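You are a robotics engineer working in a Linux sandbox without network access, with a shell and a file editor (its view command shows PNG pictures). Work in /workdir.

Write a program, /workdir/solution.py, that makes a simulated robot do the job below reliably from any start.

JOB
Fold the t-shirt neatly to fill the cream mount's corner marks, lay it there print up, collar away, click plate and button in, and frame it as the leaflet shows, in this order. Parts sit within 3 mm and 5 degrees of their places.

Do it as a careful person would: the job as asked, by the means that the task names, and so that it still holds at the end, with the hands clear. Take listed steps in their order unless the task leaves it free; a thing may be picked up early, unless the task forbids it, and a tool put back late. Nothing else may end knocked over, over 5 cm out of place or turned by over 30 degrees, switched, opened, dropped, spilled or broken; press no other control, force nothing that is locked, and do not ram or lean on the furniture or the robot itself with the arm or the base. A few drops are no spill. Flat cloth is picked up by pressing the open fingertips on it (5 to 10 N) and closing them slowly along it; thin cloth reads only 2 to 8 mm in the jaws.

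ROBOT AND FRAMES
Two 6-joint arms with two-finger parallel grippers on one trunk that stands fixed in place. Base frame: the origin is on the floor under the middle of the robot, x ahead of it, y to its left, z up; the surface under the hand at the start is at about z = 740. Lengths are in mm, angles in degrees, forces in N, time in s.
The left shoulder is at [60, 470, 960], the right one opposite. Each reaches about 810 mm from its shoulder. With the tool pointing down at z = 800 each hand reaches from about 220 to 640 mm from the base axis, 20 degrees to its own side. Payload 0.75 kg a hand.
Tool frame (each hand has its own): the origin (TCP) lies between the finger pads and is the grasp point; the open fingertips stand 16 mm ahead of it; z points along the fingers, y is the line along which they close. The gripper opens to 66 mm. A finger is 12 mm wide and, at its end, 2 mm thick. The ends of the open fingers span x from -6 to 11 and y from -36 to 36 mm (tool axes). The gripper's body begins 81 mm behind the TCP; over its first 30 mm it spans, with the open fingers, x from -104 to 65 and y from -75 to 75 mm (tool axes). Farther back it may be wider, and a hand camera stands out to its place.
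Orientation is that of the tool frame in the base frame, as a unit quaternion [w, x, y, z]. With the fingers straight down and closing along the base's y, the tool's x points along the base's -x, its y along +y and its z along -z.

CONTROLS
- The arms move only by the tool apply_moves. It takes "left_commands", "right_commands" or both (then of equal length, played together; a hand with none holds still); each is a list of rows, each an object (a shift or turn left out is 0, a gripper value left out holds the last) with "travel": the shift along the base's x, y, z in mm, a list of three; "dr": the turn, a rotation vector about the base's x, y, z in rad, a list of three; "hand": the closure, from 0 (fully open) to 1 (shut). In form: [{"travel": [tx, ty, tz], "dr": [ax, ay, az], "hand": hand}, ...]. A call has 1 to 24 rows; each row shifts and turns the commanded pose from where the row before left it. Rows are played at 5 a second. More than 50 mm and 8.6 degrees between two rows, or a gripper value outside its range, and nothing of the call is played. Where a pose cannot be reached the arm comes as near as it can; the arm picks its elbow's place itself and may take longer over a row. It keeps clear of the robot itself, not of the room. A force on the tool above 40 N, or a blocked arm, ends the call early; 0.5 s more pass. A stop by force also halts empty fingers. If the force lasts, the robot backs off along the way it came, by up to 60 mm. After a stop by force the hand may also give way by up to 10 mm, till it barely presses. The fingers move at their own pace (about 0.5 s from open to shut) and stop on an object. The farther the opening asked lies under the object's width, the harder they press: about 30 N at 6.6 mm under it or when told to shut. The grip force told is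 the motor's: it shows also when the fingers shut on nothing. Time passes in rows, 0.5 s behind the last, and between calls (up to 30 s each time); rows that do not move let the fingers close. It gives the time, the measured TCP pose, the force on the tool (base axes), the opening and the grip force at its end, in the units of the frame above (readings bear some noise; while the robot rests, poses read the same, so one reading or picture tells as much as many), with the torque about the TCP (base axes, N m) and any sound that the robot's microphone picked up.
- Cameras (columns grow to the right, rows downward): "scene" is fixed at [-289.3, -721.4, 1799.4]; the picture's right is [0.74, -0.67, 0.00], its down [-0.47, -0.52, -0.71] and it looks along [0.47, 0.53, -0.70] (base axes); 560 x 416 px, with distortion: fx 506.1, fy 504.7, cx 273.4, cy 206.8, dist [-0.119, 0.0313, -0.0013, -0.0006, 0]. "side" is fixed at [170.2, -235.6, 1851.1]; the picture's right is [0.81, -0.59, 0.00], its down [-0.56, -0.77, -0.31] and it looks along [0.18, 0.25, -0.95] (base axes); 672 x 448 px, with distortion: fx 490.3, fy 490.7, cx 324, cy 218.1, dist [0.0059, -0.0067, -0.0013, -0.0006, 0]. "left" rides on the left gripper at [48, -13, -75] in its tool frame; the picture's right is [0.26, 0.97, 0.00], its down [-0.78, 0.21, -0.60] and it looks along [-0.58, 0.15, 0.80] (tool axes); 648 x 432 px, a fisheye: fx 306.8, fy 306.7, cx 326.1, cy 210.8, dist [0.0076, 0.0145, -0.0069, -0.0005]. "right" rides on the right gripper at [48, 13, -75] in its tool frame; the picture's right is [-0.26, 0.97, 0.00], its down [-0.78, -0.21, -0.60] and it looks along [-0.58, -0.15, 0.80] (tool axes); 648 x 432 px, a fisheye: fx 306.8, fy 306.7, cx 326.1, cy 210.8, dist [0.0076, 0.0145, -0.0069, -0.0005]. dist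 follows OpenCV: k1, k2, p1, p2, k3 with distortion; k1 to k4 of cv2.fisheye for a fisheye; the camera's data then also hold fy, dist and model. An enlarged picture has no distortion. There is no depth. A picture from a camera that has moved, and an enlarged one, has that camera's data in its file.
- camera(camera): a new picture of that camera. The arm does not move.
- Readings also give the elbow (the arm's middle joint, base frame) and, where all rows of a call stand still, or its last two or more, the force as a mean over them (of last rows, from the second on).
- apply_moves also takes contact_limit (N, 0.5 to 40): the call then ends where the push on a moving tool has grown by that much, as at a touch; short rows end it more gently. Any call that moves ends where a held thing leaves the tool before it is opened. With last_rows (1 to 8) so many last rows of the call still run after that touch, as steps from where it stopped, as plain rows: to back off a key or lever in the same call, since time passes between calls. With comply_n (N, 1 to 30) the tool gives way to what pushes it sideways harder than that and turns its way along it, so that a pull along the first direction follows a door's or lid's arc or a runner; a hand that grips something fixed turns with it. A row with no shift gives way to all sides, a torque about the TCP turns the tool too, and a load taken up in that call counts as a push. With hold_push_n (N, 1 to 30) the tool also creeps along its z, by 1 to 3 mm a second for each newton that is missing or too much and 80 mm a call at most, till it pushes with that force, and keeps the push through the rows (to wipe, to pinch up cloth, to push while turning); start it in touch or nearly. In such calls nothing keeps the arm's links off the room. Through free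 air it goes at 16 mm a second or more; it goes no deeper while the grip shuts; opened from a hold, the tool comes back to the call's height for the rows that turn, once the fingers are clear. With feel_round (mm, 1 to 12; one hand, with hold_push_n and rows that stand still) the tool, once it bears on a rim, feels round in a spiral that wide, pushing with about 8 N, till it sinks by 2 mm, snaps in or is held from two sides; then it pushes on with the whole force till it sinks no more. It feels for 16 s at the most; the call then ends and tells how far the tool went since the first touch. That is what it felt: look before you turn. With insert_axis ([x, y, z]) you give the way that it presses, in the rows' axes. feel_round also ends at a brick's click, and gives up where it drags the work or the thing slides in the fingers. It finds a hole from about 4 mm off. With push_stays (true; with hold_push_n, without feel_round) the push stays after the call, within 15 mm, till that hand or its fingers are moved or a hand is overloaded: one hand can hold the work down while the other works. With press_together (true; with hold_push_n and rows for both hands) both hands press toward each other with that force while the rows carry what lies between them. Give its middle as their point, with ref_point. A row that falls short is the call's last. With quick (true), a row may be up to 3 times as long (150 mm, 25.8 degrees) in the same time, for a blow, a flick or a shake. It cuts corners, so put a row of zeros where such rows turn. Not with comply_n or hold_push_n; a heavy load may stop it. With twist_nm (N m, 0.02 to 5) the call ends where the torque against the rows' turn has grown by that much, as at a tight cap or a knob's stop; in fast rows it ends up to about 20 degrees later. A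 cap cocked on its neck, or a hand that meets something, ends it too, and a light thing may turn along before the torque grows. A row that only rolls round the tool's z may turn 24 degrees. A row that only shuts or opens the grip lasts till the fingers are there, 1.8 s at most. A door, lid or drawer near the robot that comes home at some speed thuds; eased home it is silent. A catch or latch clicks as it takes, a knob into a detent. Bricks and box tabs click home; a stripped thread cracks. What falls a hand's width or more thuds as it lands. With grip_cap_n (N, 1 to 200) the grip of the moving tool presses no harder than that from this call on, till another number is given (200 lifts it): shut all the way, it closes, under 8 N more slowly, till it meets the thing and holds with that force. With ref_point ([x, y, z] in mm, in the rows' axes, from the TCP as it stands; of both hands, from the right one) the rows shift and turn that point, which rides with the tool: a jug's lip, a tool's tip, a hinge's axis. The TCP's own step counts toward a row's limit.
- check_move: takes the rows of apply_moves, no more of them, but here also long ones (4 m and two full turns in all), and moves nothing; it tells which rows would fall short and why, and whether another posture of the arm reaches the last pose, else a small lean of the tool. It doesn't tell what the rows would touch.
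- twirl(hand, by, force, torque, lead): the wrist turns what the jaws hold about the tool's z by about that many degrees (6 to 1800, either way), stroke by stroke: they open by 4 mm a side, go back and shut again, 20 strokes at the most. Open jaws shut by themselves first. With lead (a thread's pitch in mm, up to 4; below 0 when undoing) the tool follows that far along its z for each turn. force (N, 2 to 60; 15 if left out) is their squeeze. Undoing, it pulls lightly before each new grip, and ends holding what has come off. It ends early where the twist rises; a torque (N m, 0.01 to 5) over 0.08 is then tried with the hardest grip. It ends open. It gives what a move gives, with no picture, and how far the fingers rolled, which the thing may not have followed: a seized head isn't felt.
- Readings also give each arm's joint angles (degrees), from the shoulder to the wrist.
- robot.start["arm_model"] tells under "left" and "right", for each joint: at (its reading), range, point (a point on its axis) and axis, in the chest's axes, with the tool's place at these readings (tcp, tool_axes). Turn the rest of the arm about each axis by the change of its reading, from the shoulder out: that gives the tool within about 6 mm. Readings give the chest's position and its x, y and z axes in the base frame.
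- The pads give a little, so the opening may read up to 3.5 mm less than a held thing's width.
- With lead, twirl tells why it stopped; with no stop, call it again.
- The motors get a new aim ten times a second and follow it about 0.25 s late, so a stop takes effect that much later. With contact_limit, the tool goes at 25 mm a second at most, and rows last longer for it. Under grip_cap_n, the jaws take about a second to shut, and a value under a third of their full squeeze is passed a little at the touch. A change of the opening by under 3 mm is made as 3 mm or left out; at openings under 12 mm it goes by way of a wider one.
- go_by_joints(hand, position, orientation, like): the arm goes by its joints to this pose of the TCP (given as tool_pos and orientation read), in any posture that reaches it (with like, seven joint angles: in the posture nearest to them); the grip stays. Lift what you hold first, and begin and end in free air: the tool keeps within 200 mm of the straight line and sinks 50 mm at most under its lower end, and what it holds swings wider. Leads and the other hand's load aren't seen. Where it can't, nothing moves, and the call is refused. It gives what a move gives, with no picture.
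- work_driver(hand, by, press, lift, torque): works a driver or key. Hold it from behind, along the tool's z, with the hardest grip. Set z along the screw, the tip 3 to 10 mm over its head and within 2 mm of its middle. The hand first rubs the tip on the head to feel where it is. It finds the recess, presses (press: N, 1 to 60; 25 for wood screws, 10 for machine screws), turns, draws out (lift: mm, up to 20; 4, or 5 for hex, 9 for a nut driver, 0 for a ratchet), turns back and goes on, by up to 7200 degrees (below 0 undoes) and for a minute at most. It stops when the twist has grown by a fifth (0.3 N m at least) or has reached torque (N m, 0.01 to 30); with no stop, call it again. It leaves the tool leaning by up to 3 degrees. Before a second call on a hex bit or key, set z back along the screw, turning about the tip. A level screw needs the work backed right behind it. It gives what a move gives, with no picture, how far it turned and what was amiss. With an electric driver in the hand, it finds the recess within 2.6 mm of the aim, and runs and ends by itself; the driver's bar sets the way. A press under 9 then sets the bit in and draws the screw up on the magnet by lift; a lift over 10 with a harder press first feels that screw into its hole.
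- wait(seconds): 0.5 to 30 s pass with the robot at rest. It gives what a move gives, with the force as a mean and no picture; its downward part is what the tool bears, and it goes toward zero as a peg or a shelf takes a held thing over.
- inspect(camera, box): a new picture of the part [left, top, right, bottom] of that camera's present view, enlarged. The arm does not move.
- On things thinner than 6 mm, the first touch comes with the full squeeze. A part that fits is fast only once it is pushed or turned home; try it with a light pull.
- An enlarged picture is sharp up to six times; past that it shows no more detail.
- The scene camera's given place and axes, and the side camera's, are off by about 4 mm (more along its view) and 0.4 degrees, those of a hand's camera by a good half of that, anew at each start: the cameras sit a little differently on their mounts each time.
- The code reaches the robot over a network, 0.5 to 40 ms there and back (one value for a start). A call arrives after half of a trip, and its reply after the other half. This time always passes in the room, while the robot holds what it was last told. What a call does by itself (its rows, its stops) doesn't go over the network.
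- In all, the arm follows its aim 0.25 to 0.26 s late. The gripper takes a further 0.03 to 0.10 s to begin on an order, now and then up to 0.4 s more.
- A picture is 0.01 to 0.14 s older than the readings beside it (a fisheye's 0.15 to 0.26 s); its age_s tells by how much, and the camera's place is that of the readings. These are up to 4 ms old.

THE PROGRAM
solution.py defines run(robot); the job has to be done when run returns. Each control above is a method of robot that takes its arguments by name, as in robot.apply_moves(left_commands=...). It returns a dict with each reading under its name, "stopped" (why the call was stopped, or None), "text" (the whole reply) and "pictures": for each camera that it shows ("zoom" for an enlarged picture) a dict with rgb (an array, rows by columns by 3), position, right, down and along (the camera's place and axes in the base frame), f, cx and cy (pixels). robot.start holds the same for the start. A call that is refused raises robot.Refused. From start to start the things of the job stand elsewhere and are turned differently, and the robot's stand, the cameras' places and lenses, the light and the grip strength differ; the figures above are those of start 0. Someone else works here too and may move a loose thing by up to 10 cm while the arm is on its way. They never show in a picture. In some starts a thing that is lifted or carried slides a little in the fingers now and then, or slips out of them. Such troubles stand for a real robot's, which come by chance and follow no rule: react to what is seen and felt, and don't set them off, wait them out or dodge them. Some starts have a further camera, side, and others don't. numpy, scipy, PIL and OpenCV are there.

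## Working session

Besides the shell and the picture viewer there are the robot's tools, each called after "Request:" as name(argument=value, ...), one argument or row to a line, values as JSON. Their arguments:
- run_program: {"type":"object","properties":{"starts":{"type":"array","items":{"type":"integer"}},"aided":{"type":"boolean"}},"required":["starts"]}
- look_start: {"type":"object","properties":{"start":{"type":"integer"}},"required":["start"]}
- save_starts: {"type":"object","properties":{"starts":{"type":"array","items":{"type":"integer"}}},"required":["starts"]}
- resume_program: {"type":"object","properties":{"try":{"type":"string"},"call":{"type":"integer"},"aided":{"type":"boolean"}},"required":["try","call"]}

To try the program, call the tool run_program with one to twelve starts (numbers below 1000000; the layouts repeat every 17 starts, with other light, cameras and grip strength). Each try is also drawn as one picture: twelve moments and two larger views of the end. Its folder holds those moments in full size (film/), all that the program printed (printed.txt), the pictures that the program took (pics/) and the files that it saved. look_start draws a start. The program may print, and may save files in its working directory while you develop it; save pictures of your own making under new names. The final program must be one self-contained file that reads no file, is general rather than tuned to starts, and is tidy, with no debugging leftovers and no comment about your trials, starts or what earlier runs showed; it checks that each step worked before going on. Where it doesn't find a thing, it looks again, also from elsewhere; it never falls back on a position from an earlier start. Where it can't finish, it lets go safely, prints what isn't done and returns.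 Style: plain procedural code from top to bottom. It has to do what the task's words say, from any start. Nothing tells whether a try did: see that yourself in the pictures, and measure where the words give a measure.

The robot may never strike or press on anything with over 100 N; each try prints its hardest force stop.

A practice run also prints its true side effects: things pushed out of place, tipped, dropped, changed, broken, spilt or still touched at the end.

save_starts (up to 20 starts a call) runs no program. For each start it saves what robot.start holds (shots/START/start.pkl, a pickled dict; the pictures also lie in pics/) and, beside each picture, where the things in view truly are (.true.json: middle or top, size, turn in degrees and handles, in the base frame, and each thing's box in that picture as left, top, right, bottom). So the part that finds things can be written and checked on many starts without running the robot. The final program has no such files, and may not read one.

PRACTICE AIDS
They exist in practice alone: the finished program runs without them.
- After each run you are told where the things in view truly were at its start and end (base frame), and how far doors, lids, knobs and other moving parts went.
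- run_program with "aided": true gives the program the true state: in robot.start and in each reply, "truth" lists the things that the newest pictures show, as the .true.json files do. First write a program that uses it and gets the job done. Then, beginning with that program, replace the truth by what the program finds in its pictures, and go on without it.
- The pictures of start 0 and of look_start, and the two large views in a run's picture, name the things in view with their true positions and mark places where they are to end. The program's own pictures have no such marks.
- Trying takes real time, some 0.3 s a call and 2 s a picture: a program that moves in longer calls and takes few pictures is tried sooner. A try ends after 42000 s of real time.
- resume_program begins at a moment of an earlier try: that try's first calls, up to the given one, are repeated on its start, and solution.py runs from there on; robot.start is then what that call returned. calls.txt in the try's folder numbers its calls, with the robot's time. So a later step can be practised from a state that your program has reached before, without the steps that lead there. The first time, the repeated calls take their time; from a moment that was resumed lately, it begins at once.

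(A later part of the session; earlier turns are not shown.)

View /tmp/m.png

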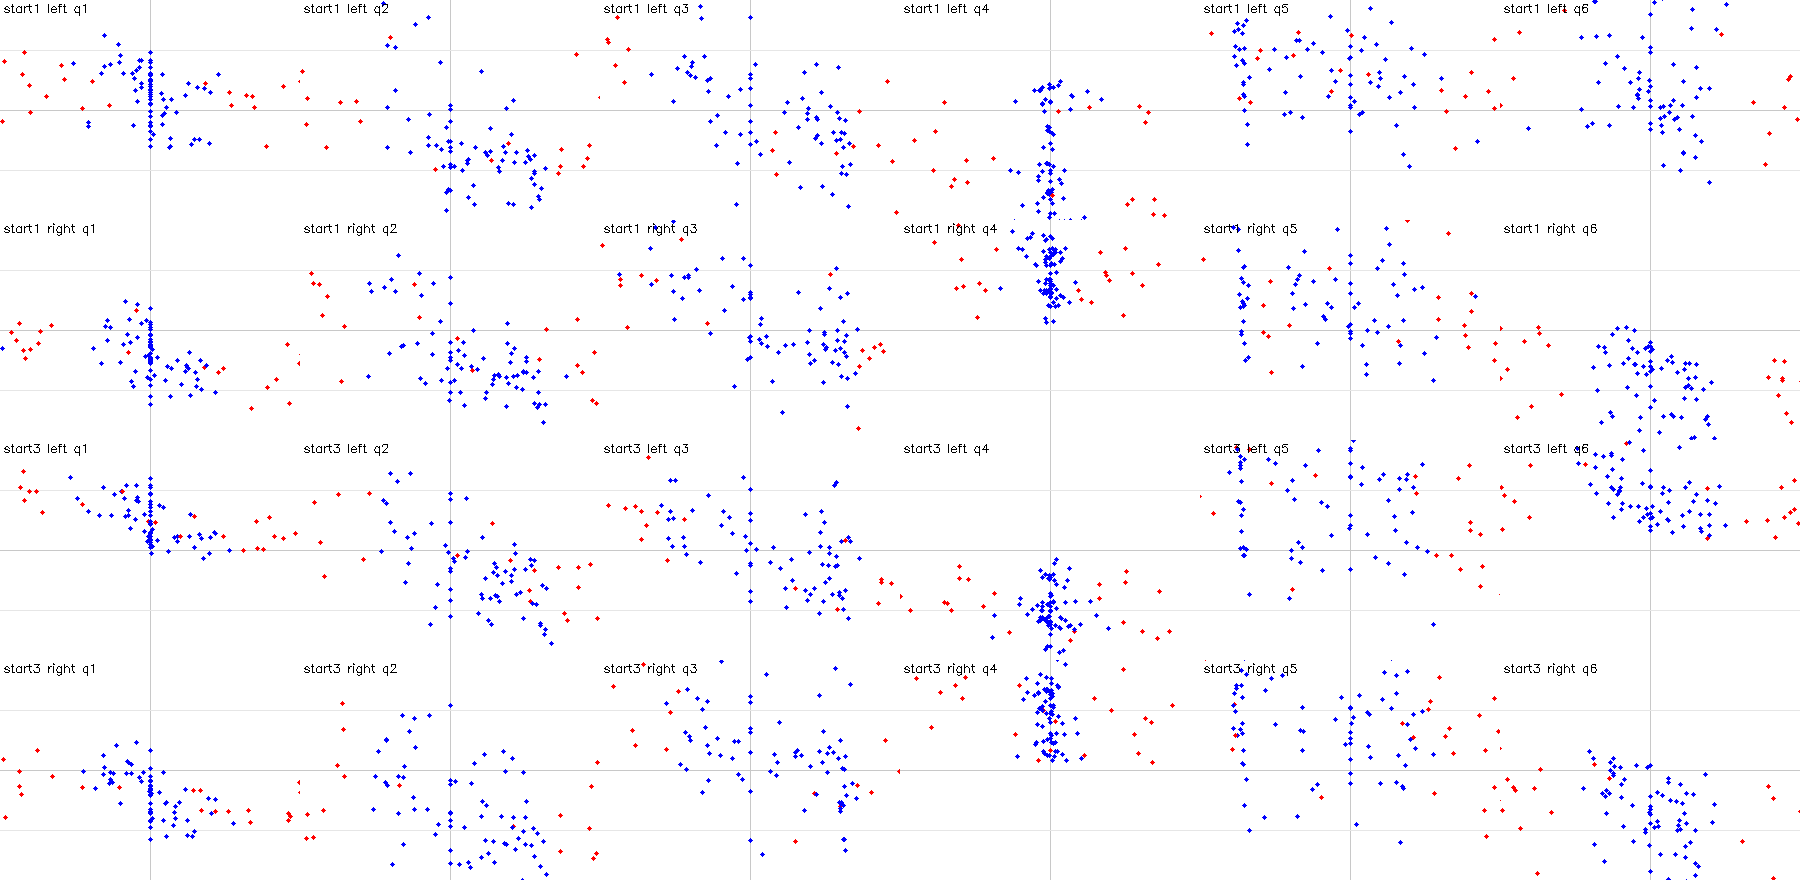

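```bash
cd /workdir; ls; ls dev tools; cat dev/base.py
```

```text
__pycache__
dev
pics
runs
shots
solution.py
start0
tools
dev:
an.py
base.py
devtools.py
geo.py
p_1vision.py
x_common.py

tools:
__pycache__
b
l
mont.py
o
v
import numpy as np
import cv2
from types import SimpleNamespace
from scipy.spatial.transform import Rotation as Rot

HANDS = ('left', 'right')
TABLE = 740.0
TIP = 16.0
UP = np.array([0.0, 0.0, 1.0])
UPPER_ARM, FOREARM, WRIST = 305.9, 300.0, 199.8
S = SimpleNamespace(cmd={}, grip={}, now={}, shoulder={})
robot = None


def vec(*a):
    return np.array(a, float)


def unit(v):
    return np.asarray(v, float) / max(np.linalg.norm(v), 1e-9)


def turn(rotvec):
    return Rot.from_rotvec(rotvec).as_matrix()


def rotvec(R):
    return Rot.from_matrix(R).as_rotvec()


def pose(hand):
    w, x, y, z = S.now[hand + '_orientation']
    return np.array(S.now[hand + '_tool_pos'], float), Rot.from_quat([x, y, z, w]).as_matrix()


def force(hand):
    return np.array(S.now[hand + '_contact_force'], float)


def gap(hand):
    return S.now[hand + '_finger_gap']


def note(reply):
    S.now.update({k: v for k, v in reply.items() if k != 'pictures'})
    return reply


def begin(r):
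    global robot
    robot = r
    note(r.start)
    for h in HANDS:
        S.cmd[h] = pose(h)
        S.grip[h] = 1 - gap(h) / 66
        S.shoulder[h] = vec(60, 470 if h == 'left' else -470, 960)


def attitude(yaw=0.0, lean=(0.0, 0.0)):
    """Fingers down, turned by yaw from closing along y, tips leaning toward lean (degrees, in x and y)."""
    R = turn(UP * np.radians(yaw)) @ np.diag([-1.0, 1.0, -1.0])
    return turn(np.radians([lean[1], -lean[0], 0.0])) @ R


def joints(hand, p, R):
    """Joint angles for a tool pose, or None out of reach."""
    w = p - WRIST * R[:, 2] - S.shoulder[hand]
    r, d = np.hypot(w[0], w[1]), np.linalg.norm(w)
    if d > UPPER_ARM + FOREARM - 1 or d < 80:
        return None
    az = np.arctan2(w[1], w[0])
    upper = np.arctan2(r, w[2]) - np.arccos((UPPER_ARM ** 2 + d * d - FOREARM ** 2) / (2 * UPPER_ARM * d))
    fore = np.arctan2(r - UPPER_ARM * np.sin(upper), w[2] - UPPER_ARM * np.cos(upper))
    M = (turn(UP * az) @ turn([0, fore, 0])).T @ R
    roll, pitch, spin = Rot.from_matrix(M).as_euler('ZYZ', degrees=True)
    q2 = np.degrees(upper) - 11.3
    return vec(np.degrees(az), q2, np.degrees(fore) - q2, roll, pitch, spin)


def reachable(hand, p, R, margin=3.0):
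    q = joints(hand, p, R)
    return q is not None and q[1] < 70 - margin and 11.3 + 4 * margin < q[2] < 175 and 8 < q[4] < 126 - margin and abs(q[5]) < 175 - margin


def outward(hand, p):
    return unit((np.asarray(p, float) - S.shoulder[hand])[:2])


def within_reach(hand, tip, R):
    """The attitude, leant outward as little as the reach to this point asks for."""
    o = outward(hand, tip)
    for a in range(0, 90):
        leant = turn(np.radians(a) * vec(o[1], -o[0], 0)) @ R
        q = joints(hand, tip - TIP * leant[:, 2], leant)
        if q is not None and q[1] < 67 and q[2] > 24:
            return leant
    return R


def bearing(hand, p):
    o = outward(hand, p)
    return np.degrees(np.arctan2(o[1], o[0]))


def nearest(angle, to, period=180):
    return to + (angle - to + period / 2) % period - period / 2


def heading(angle):
    return vec(np.cos(np.radians(angle)), np.sin(np.radians(angle)), 0)


def tip_of(hand):
    p, R = pose(hand)
    return p + TIP * R[:, 2]


def play(paths, **options):
    """Plays lists of (position, attitude, closure), one entry a row, for one hand or both."""
    n = max(len(v) for v in paths.values())
    for k in range(0, n, 24):
        args = {}
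        for h, path in paths.items():
            rows = []
            for i in range(k, min(n, k + 24)):
                p, R, g = path[min(i, len(path) - 1)]
                p0, R0 = S.cmd[h]
                rows.append({'travel': (p - p0).tolist(), 'dr': rotvec(R @ R0.T).tolist(), 'hand': float(np.clip(g, 0, 1))})
                S.cmd[h], S.grip[h] = (p, R), g
            args[h + '_commands'] = rows
        reply = note(robot.apply_moves(**args, **options))
        cut = reply['stopped'] or 'out of reach' in reply['text']
        if cut or 'hold_push_n' in options:
            for h in paths:
                S.cmd[h] = pose(h)
        if cut:
            break
    return reply


def way(tip=None, R=None, opening=None, speed=200.0, rows=1):
    return SimpleNamespace(tip=tip, R=R, opening=opening, speed=speed, rows=rows)


def plan(legs):
    """Rows for legs of fingertip waypoints; each leg is a dict by hand, and the hands keep in step."""
    hands = [h for h in HANDS if any(h in leg for leg in legs)]
    at = {h: (S.cmd[h][0] + TIP * S.cmd[h][1][:, 2], S.cmd[h][1], S.grip[h]) for h in hands}
    paths = {h: [] for h in hands}
    for leg in legs:
        to, n = dict(at), 1
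        for h, w in leg.items():
            t0, R0, g0 = at[h]
            to[h] = (t0 if w.tip is None else np.asarray(w.tip, float), R0 if w.R is None else w.R,
                     g0 if w.opening is None else 1 - w.opening / 66)
            angle = np.degrees(np.linalg.norm(rotvec(to[h][1] @ R0.T)))
            n = max(n, w.rows, int(np.ceil(np.linalg.norm(to[h][0] - t0) * 5 / w.speed - 1e-6)), int(np.ceil(angle / 8.4)))
        for h in hands:
            (t0, R0, g0), (t1, R1, g1) = at[h], to[h]
            for s in np.arange(1, n + 1) / n:
                t = t0 + s * (t1 - t0)
                R = within_reach(h, t, turn(s * rotvec(R1 @ R0.T)) @ R0)
                paths[h].append((t - TIP * R[:, 2], R, g0 + s * (g1 - g0)))
        at = to
    return split_rows(paths)


def split_rows(paths):
    last = {h: (*S.cmd[h], S.grip[h]) for h in paths}
    out = {h: [] for h in paths}
    for row in zip(*paths.values()):
        row = dict(zip(paths, row))
        turns = {h: rotvec(row[h][1] @ last[h][1].T) for h in paths}
        n = int(max(max(np.linalg.norm(row[h][0] - last[h][0]) / 49.5, np.degrees(np.linalg.norm(turns[h])) / 8.5) for h in paths)) + 1
        for h in paths:
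            (p0, R0, g0), (p1, _, g1) = last[h], row[h]
            out[h] += [(p0 + s * (p1 - p0), turn(s * turns[h]) @ R0, g0 + s * (g1 - g0)) for s in np.arange(1, n + 1) / n]
        last = row
    return out


def go(hand, *ways, **options):
    return play(plan([{hand: w} for w in ways]), **options)


def go_both(*legs, **options):
    return play(plan([dict(zip(HANDS, leg)) for leg in legs]), **options)


def project(c, P):
    d = np.asarray(P, float) - c['position']
    x, y, z = d @ c['right'], d @ c['down'], d @ c['along']
    k = c.get('dist')
    if c.get('model') == 'fisheye':
        r = np.maximum(np.hypot(x, y), 1e-9)
        t = np.arctan2(r, z)
        g = t * (1 + k[0] * t ** 2 + k[1] * t ** 4 + k[2] * t ** 6 + k[3] * t ** 8) / r
        u, v = x * g, y * g
    else:
        z = np.maximum(z, 1e-3)
        u, v = x / z, y / z
        if k is not None:
            r2 = np.minimum(u * u + v * v, 1.5)
            g = 1 + k[0] * r2 + k[1] * r2 ** 2 + k[4] * r2 ** 3
            u, v = u * g + 2 * k[2] * u * v + k[3] * (r2 + 2 * u * u), v * g + k[2] * (r2 + 2 * v * v) + 2 * k[3] * u * v
    return np.stack([c['f'] * u + c['cx'], c.get('fy', c['f']) * v + c['cy']], -1)


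def rays(c, uv):
    uv = np.asarray(uv, float)
    n = ((uv - (c['cx'], c['cy'])) / (c['f'], c.get('fy', c['f']))).reshape(-1, 1, 2)
    k = c.get('dist')
    if c.get('model') == 'fisheye':
        td = np.maximum(np.linalg.norm(n, axis=-1, keepdims=True), 1e-9)
        t = td.copy()
        for _ in range(8):
            t = td / (1 + k[0] * t ** 2 + k[1] * t ** 4 + k[2] * t ** 6 + k[3] * t ** 8)
        d = np.concatenate([n / td * np.sin(t), np.cos(t)], -1)
    else:
        if k is not None:
            n = cv2.undistortPoints(n, np.eye(3), np.asarray(k, float))
        d = np.concatenate([n, np.ones_like(n[..., :1])], -1)
    d = d.reshape(uv.shape[:-1] + (3,)) @ np.array([c['right'], c['down'], c['along']])
    return d / np.linalg.norm(d, axis=-1, keepdims=True)


def on_plane(c, uv, z):
    d = rays(c, uv)
    return c['position'] + d * ((z - c['position'][2]) / d[..., 2:])


def picture(camera):
    return robot.camera(camera=camera)['pictures'][camera]
```

```bash
cd /workdir; cat dev/p_1vision.py; cat dev/devtools.py; cat dev/x_common.py; cat tools/b
```

```text
def sample(img, uv, border=np.nan):
    uv = np.asarray(uv, np.float32)
    flat_uv = uv.reshape(uv.shape[0], -1, 2)
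    out = cv2.remap(img, flat_uv[..., 0], flat_uv[..., 1], cv2.INTER_LINEAR, borderValue=border)
    return out.reshape(uv.shape[:-1] + img.shape[2:])


def moved(c, x):
    R = turn(x[3:6])
    return {**c, 'position': c['position'] + x[:3], **{k: R @ c[k] for k in ('right', 'down', 'along')}}


def view(camera, centre, half):
    """An enlarged picture of a square on the table from a fixed camera."""
    c, (h, w) = S.cams[camera], S.sizes[camera]
    uv = project(c, np.asarray(centre, float) + half * vec([1, 1, 0], [1, -1, 0], [-1, 1, 0], [-1, -1, 0]))
    lo, hi = np.clip(uv.min(0), 0, (w - 20, h - 20)), np.clip(uv.max(0), 20, (w, h))
    zoom = robot.inspect(camera=camera, box=[int(v) for v in (*lo, *hi)])['pictures']['zoom']
    return moved(zoom, S.fix[camera])


def top_down(c, lo, hi, z, step=1.0):
    """The picture as seen from above on the level z: rows go along x, columns along y."""
    X, Y = np.meshgrid(np.arange(lo[0], hi[0], step), np.arange(lo[1], hi[1], step), indexing='ij')
    return sample(c['rgb'], project(c, np.stack([X, Y, X * 0 + z], -1)), 0)


def hues(rgb):
    v = np.log(cv2.blur(rgb.astype(np.float32), (3, 3)) + 2)
    return v[..., 0] - v[..., 1], v[..., 1] - v[..., 2]


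def yellow(rgb):
    red, warm = hues(rgb)
    return (red > -0.07) & (warm - 0.7 * red > 0.42) & (rgb.max(-1) > 40)


def disc(n):
    return cv2.getStructuringElement(cv2.MORPH_ELLIPSE, (n, n))


def cloth_outline(c, z=TABLE + 5):
    lo, hi = vec(130, -750), vec(820, 400)
    mask = cv2.morphologyEx(yellow(top_down(c, lo, hi, z)).astype(np.uint8), cv2.MORPH_OPEN, disc(5))
    lines = cv2.findContours(cv2.morphologyEx(mask, cv2.MORPH_CLOSE, disc(5)), cv2.RETR_EXTERNAL, cv2.CHAIN_APPROX_NONE)[0]
    line = max(lines, key=cv2.contourArea)[:, 0, ::-1] + lo
    return np.c_[line, np.full(len(line), TABLE)]


# ---- development harness
import pickle, time, os, sys, glob, copy, json
class Logged:
    def __init__(s, r, n=0):
        s.r, s.n, s.start, s.Refused = r, n, r.start, r.Refused
        s.t0 = time.time(); s.pending = False
        s.log = open('log.txt', 'w')
    def flush(s):
        if s.pending:
            os.makedirs('state', exist_ok=True)
            pickle.dump({**vars(S), **s.after}, open('state/%d.pkl' % s.n, 'wb'))
    def __getattr__(s, name):
        f = getattr(s.r, name)
        def call(**k):
            s.flush()
            t = time.time(); rep = f(**k); s.n += 1; s.pending = True
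            s.after = {'cmd': dict(S.cmd), 'grip': dict(S.grip)}
            if name == 'apply_moves' and (rep['stopped'] or 'out of reach' in rep['text'] or 'hold_push_n' in k):
                note(rep); s.after['cmd'].update({h: pose(h) for h in HANDS if h + '_commands' in k})
            o = {a: (len(b) if a.endswith('commands') else b) for a, b in k.items()}
            line = '#%d %s %s real %.1f/%.0f' % (s.n, name, o, time.time() - t, time.time() - s.t0)
            if 'time_s' in rep:
                line += ' t=%.1f' % rep['time_s']
                for h in HANDS:
                    if h + '_commands' in k or name == 'wait':
                        line += ' | %s %s F%s gap %.1f' % (h[0], rep[h + '_tool_pos'], rep[h + '_contact_force'], rep[h + '_finger_gap'])
                extra = [l for l in rep['text'].split('\n') if not l.startswith(('time_s', 'left_', 'right_', 'chest')) and 'joints allow' not in l]
                line += ' ' + str(extra) if extra else ''
            if rep.get('stopped'): line += ' STOP ' + str(rep['stopped'])
            s.log.write(line + '\n'); s.log.flush()
            os.makedirs('shots', exist_ok=True)
            for c, p in rep.get('pictures', {}).items():
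                q = dict(p); q['rgb'] = cv2.imencode('.jpg', p['rgb'][:, :, ::-1], [cv2.IMWRITE_JPEG_QUALITY, 97])[1]
                pickle.dump({'cam': q, 'name': k.get('camera'), 'zoom': c == 'zoom', 'now': {a: b for a, b in S.now.items() if a not in ('text', 'arm_model')}, 'truth': rep.get('truth')}, open('shots/%d.pkl' % s.n, 'wb'))
            if rep.get('truth'): S.truth = {**getattr(S, 'truth', {}), **{t['name'].split()[-1]: t for t in rep['truth']}}
            return rep
        return call
def say(*a):
    robot.log.write(' '.join(str(x) for x in a) + '\n'); robot.log.flush()
def dev_begin(r, run=None, call=0, state=None):
    global robot
    np.set_printoptions(precision=1, suppress=True, linewidth=200)
    if run is None:
        begin(Logged(r))
    else:
        robot = Logged(r, call)
        vars(S).update(pickle.load(open('/workdir/runs/%s/state/%d.pkl' % (run, state or call), 'rb')))
    if r.start.get('truth'): S.truth = {**getattr(S, 'truth', {}), **{t['name'].split()[-1]: t for t in r.start['truth']}}
def snap(name, cam='side', centre=(480, 0, 760), half=300):
    c = S.cams[cam]
    P = np.array(centre, float) + half * np.array([[1, 1, 0], [1, -1, 0], [-1, 1, 0], [-1, -1, 0]]) * .75
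    uv = project(c, P); h, w = S.sizes[cam]
    box = [int(max(0, uv[:, 0].min())), int(max(0, uv[:, 1].min())), int(min(w, uv[:, 0].max())), int(min(h, uv[:, 1].max()))]
    p = robot.inspect(camera=cam, box=box)['pictures']['zoom']
    cv2.imwrite('v_%03d_%s_%s.png' % (robot.n, name, cam), p['rgb'][:, :, ::-1])
    return p
def keep_cams():
    S.cams = {k: {a: b for a, b in v.items() if a != 'rgb'} for k, v in robot.start['pictures'].items()}
    S.sizes = {k: v['rgb'].shape[:2] for k, v in robot.start['pictures'].items()}
def shirt():
    t = S.truth['t-shirt']; say('shirt', {k: t.get(k) for k in ('centre', 'own_corners', 'neck', 'lies_open', 'top_z')}); return t

def start_no():
    return int(os.getcwd().split('start')[-1].split('_')[0])

def layout_truth():
    th = {}
    for f in glob.glob('/workdir/shots/%d/pics/*.true.json' % (start_no() % 17)):
        for t in json.load(open(f))['things']: th[t['name'].split()[-1]] = t
    S.truth = {**th, **getattr(S, 'truth', {})}

_plan = plan
def plan(legs):
    out = _plan(legs)
    for h, path in out.items():
        bad = [i for i, (p, R, g) in enumerate(path) if not reachable(h, p, R, 1)]
        if bad: say('UNREACHABLE', h, bad, path[bad[0]][0], joints(h, *path[bad[0]][:2]))
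    return out
def top(name, centre=(460, 30, 745), half=330):
    return snap(name, 'side', centre, half)

import atexit
def done(): robot.flush()
def body_points(p, R, g):
    op = 33 * (1 - g); P = []
    for lo, hi in (((-25, -77, -100), (25, 77, -65)), ((-110, -27, -135), (-45, 27, -92)), ((42, -25, -92), (67, 25, -68)), ((-35, -35, -230), (35, 35, -100)), ((-27, -op - 26, -62), (27, op + 26, -50)), ((-6, -op - 2, 14), (8, op + 2, 16))):
        P.append(np.stack(np.meshgrid(*[np.linspace(a, b, max(2, int((b - a) / 14) + 1)) for a, b in zip(lo, hi)]), -1).reshape(-1, 3))
    return np.vstack(P) @ R.T + p
_play = play
def play(paths, **o):
    from scipy.spatial import cKDTree
    worst = 999
    for i in range(max(len(v) for v in paths.values())):
        st = [paths[h][min(i, len(paths[h]) - 1)] if h in paths else (*S.cmd[h], S.grip[h]) for h in HANDS]
        if np.linalg.norm(st[0][0] - st[1][0]) < 330:
            d = cKDTree(body_points(*st[0])).query(body_points(*st[1]))[0].min()
            if d < worst: worst, k = d, i
    if worst < 25: say('CLOSE', round(worst), 'row', k)
    return _play(paths, **o)
def park():
    go_both((way([250,480,1020],attitude(0),speed=245),way([250,-480,1020],attitude(0),speed=245)))
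def flat(P,z=TABLE): return vec(P[0],P[1],z)
def pinch(h,P,yaw,opening=36,z=TABLE,lean=(0,0)):
    P=flat(P,z); R=within_reach(h,P-6*UP,attitude(yaw,lean))
    go(h,way(P+[0,0,70],R,opening,speed=245),way(P+[0,0,15]),way(P+[0,0,-6],speed=60))
    go(h,way(rows=1),way(opening=0,rows=5),way(rows=1),hold_push_n=7)
    say('pinch',h,P,tip_of(h),gap(h)); return R
def shift_part(k,to):
    t=S.truth[k]; P=flat(t['centre'],748); yaw=nearest(t['yaw'],bearing('right',P)) if k=='plate' else 30
    go('right',way(P+[0,0,100],attitude(yaw),45,speed=245),way(P,speed=120),way(rows=2),way(opening=0),way(P+[0,0,80]),way(flat(to,830),attitude(0),speed=245),way(flat(to,760),speed=150),way(flat(to,746),speed=40),way(rows=3),way(opening=45,rows=2),way(rows=1),way(flat(to,900)))
def let_go(hs,opening=30,back=(0,0,0)):
    legs=[{h:way(opening=opening) for h in hs},{h:way(rows=1) for h in hs}]
    at={h:S.cmd[h][0]+TIP*S.cmd[h][1][:,2] for h in hs}
    sg={'left':vec(1,1,1),'right':vec(1,-1,1)}
    legs+=[{h:way(at[h]-35*S.cmd[h][1][:,2]+sg[h]*back,speed=120) for h in hs},{h:way(at[h]-35*S.cmd[h][1][:,2]+sg[h]*back+60*UP) for h in hs}]
    play(plan(legs))

def at(h): return S.cmd[h][0]+TIP*S.cmd[h][1][:,2]
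SG={'left':1,'right':-1}
def spread(yc=25,x0=315):
    t=shirt(); B=np.array(t['own_corners'][1])+[8,5,0]
    pinch('left',B,0)
    go('left',way(flat(B,770)+[-10,0,0]),way(flat(B,780)+[-50,50,0],attitude(0,(0,-20))))
    t=shirt(); A=np.array(t['own_corners'][0])+[-8,6,-10]
    go('right',way(A+[0,0,100],within_reach('right',A,attitude(70)),30,speed=245),way(A+[0,0,20]),way(A,speed=60),way(opening=0),way(A+[0,0,50]))
    def both(x,z,w=122,lean=1,**k): return (way([x,yc+w,z],attitude(0,(20*lean,-20*lean)),**k),way([x,yc-w,z],attitude(0,(20*lean,20*lean)),**k))
    go_both(both(450,950,90),both(480,1130),both(600,1100),both(610,1070),both(520,950,lean=.6),both(430,840,lean=.2),both(x0+15,765,lean=0),both(x0,752,lean=0,speed=60),both(x0,752,lean=0,rows=2))
def axes_of():
    t=shirt(); c=np.array(t['own_corners']); o=flat(c[:2].mean(0)); u=unit(flat(t['neck'])-o)
    return o,u,np.cross(UP,u)
def arc(a,b,height,n=6,**k):
    return [way(a+(b-a)*(1-np.cos(t))/2+UP*height*np.sin(t),**k) for t in np.linspace(0,np.pi,n+1)[1:]]
def carry(to,heights,n=6,R={},speed=120):
    arcs={h:arc(at(h),to[h],heights[h],n,speed=speed) for h in to}
    for h in R:
        R0=S.cmd[h][1]
        for i,w in enumerate(arcs[h]): w.R=turn((i+1)/n*rotvec(R[h]@R0.T))@R0
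    play(plan([{h:arcs[h][i] for h in to} for i in range(n)]+[{h:way(rows=2) for h in to}]))
def aside(h): go(h,way([300,SG[h]*400,900],attitude(0),speed=245))
def run_no(): return int(os.path.basename(os.getcwd()).split('_')[0])
def true_mount(): layout_truth(); return vec(*S.truth['holder']['centre'][:2],749)+[177.4,0,0]
def quick_fix():
    import importlib.util
    g={}; src=open('/tmp/pnp.py').read().split("if __name__")[0]; exec(src,g)
    S.fix={k:np.zeros(6) for k in S.cams}; S.M=true_mount()
    x=g['fit'](view('side',S.M,170),S.M,np.zeros(6)); S.fix['side']=x[0]; say('fix',x[:4])
def look(name,centre=(460,30,745),half=230,z=745):
    c=view('side',centre,half); cv2.imwrite('v_%03d_%s_side.png'%(robot.n,name),c['rgb'][:,:,::-1]); return cloth_outline(c,z)
def box_of(L,toward=0):
    (cx,cy),(a,b),ang=cv2.minAreaRect(L[:,:2].astype(np.float32)); ang=nearest(ang,toward,90)
    u=heading(ang); w=np.cross(UP,u); s,t=L@u,L@w
    o=u*(s.min()+s.max())/2+w*(t.min()+t.max())/2+TABLE*UP
    say('box',o,'ang %.1f size %.0f %.0f fill %.2f'%(ang,np.ptp(s),np.ptp(t),cv2.contourArea(L[:,:2].astype(np.float32))/np.ptp(s)/np.ptp(t))); return o,u,w,np.ptp(s),np.ptp(t)
def pinch_many(T,opening=36,rows=2,push=7,z=4):
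    R={h:within_reach(h,P-3*UP,Rh) for h,(P,Rh) in T.items()}
    play(plan([{h:way(T[h][0]+60*UP,R[h],opening,speed=245) for h in T},{h:way(T[h][0]+20*UP) for h in T},{h:way(T[h][0]+z*UP,speed=80) for h in T}]))
    play(plan([{h:way(rows=3) for h in T},{h:way(opening=0,rows=rows) for h in T}]),hold_push_n=push)
    say('pinch',[(h,T[h][0],tip_of(h),gap(h)) for h in T])
def scoop_pose(h,E,out,tilt,opening,outside):
    """Fingertip middle and attitude with the outer finger on the table just outside the edge point E."""
    yaw=nearest(np.degrees(np.arctan2(out[1],out[0]))-90,bearing(h,E))
    R=within_reach(h,E,attitude(yaw,-tilt*out[:2])); y=R[:,1]*np.sign(R[:,1]@out)
    return R,y
def scoop(T,tilt=25,opening=44,outside=10,slide=0,steps=2,press=4,z=TABLE):
    G={h:scoop_pose(h,E,out,tilt,opening,outside) for h,(E,out) in T.items()}
    def w(h,op,dist,dz,**k):
        (E,out),(R,y)=T[h],G[h]; return way(flat(E,z)+out*dist+y*(-op/2)+UP*dz,R,op,**k)
    legs=[{h:w(h,opening,outside,60,speed=245) for h in T},{h:w(h,opening,outside,15) for h in T},{h:w(h,opening,outside,-press,speed=60) for h in T},{h:way(rows=1) for h in T}]
    legs+=[{h:w(h,opening*(1-s),outside-s*(outside+slide),-press) for h in T} for s in np.arange(1,steps+1)/steps]
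    play(plan(legs)); say('scoop',[(h,T[h][0],tip_of(h),gap(h),force(h)) for h in T])
def nip(T,opening=24,push=7,z=12,steps=2):
    R={h:within_reach(h,P,Rh) for h,(P,Rh) in T.items()}
    play(plan([{h:way(T[h][0]+60*UP,R[h],opening,speed=245) for h in T},{h:way(T[h][0]+(z+12)*UP) for h in T},{h:way(T[h][0]+z*UP,speed=60) for h in T}]))
    play(plan([{h:way(rows=4) for h in T}]),hold_push_n=push)
    play(plan([{h:way(opening=12,rows=steps) for h in T},{h:way(opening=0) for h in T}]),hold_push_n=push)
    say('nip',[(h,T[h][0],tip_of(h),gap(h)) for h in T])
#!/bin/bash
# usage: tools/b exp.py  (experiment on stdin if no file)
cd /workdir
cat dev/base.py $(ls dev/p_*.py 2>/dev/null) dev/devtools.py > solution.py
cat >> solution.py
python3 -m py_compile solution.py && date
```

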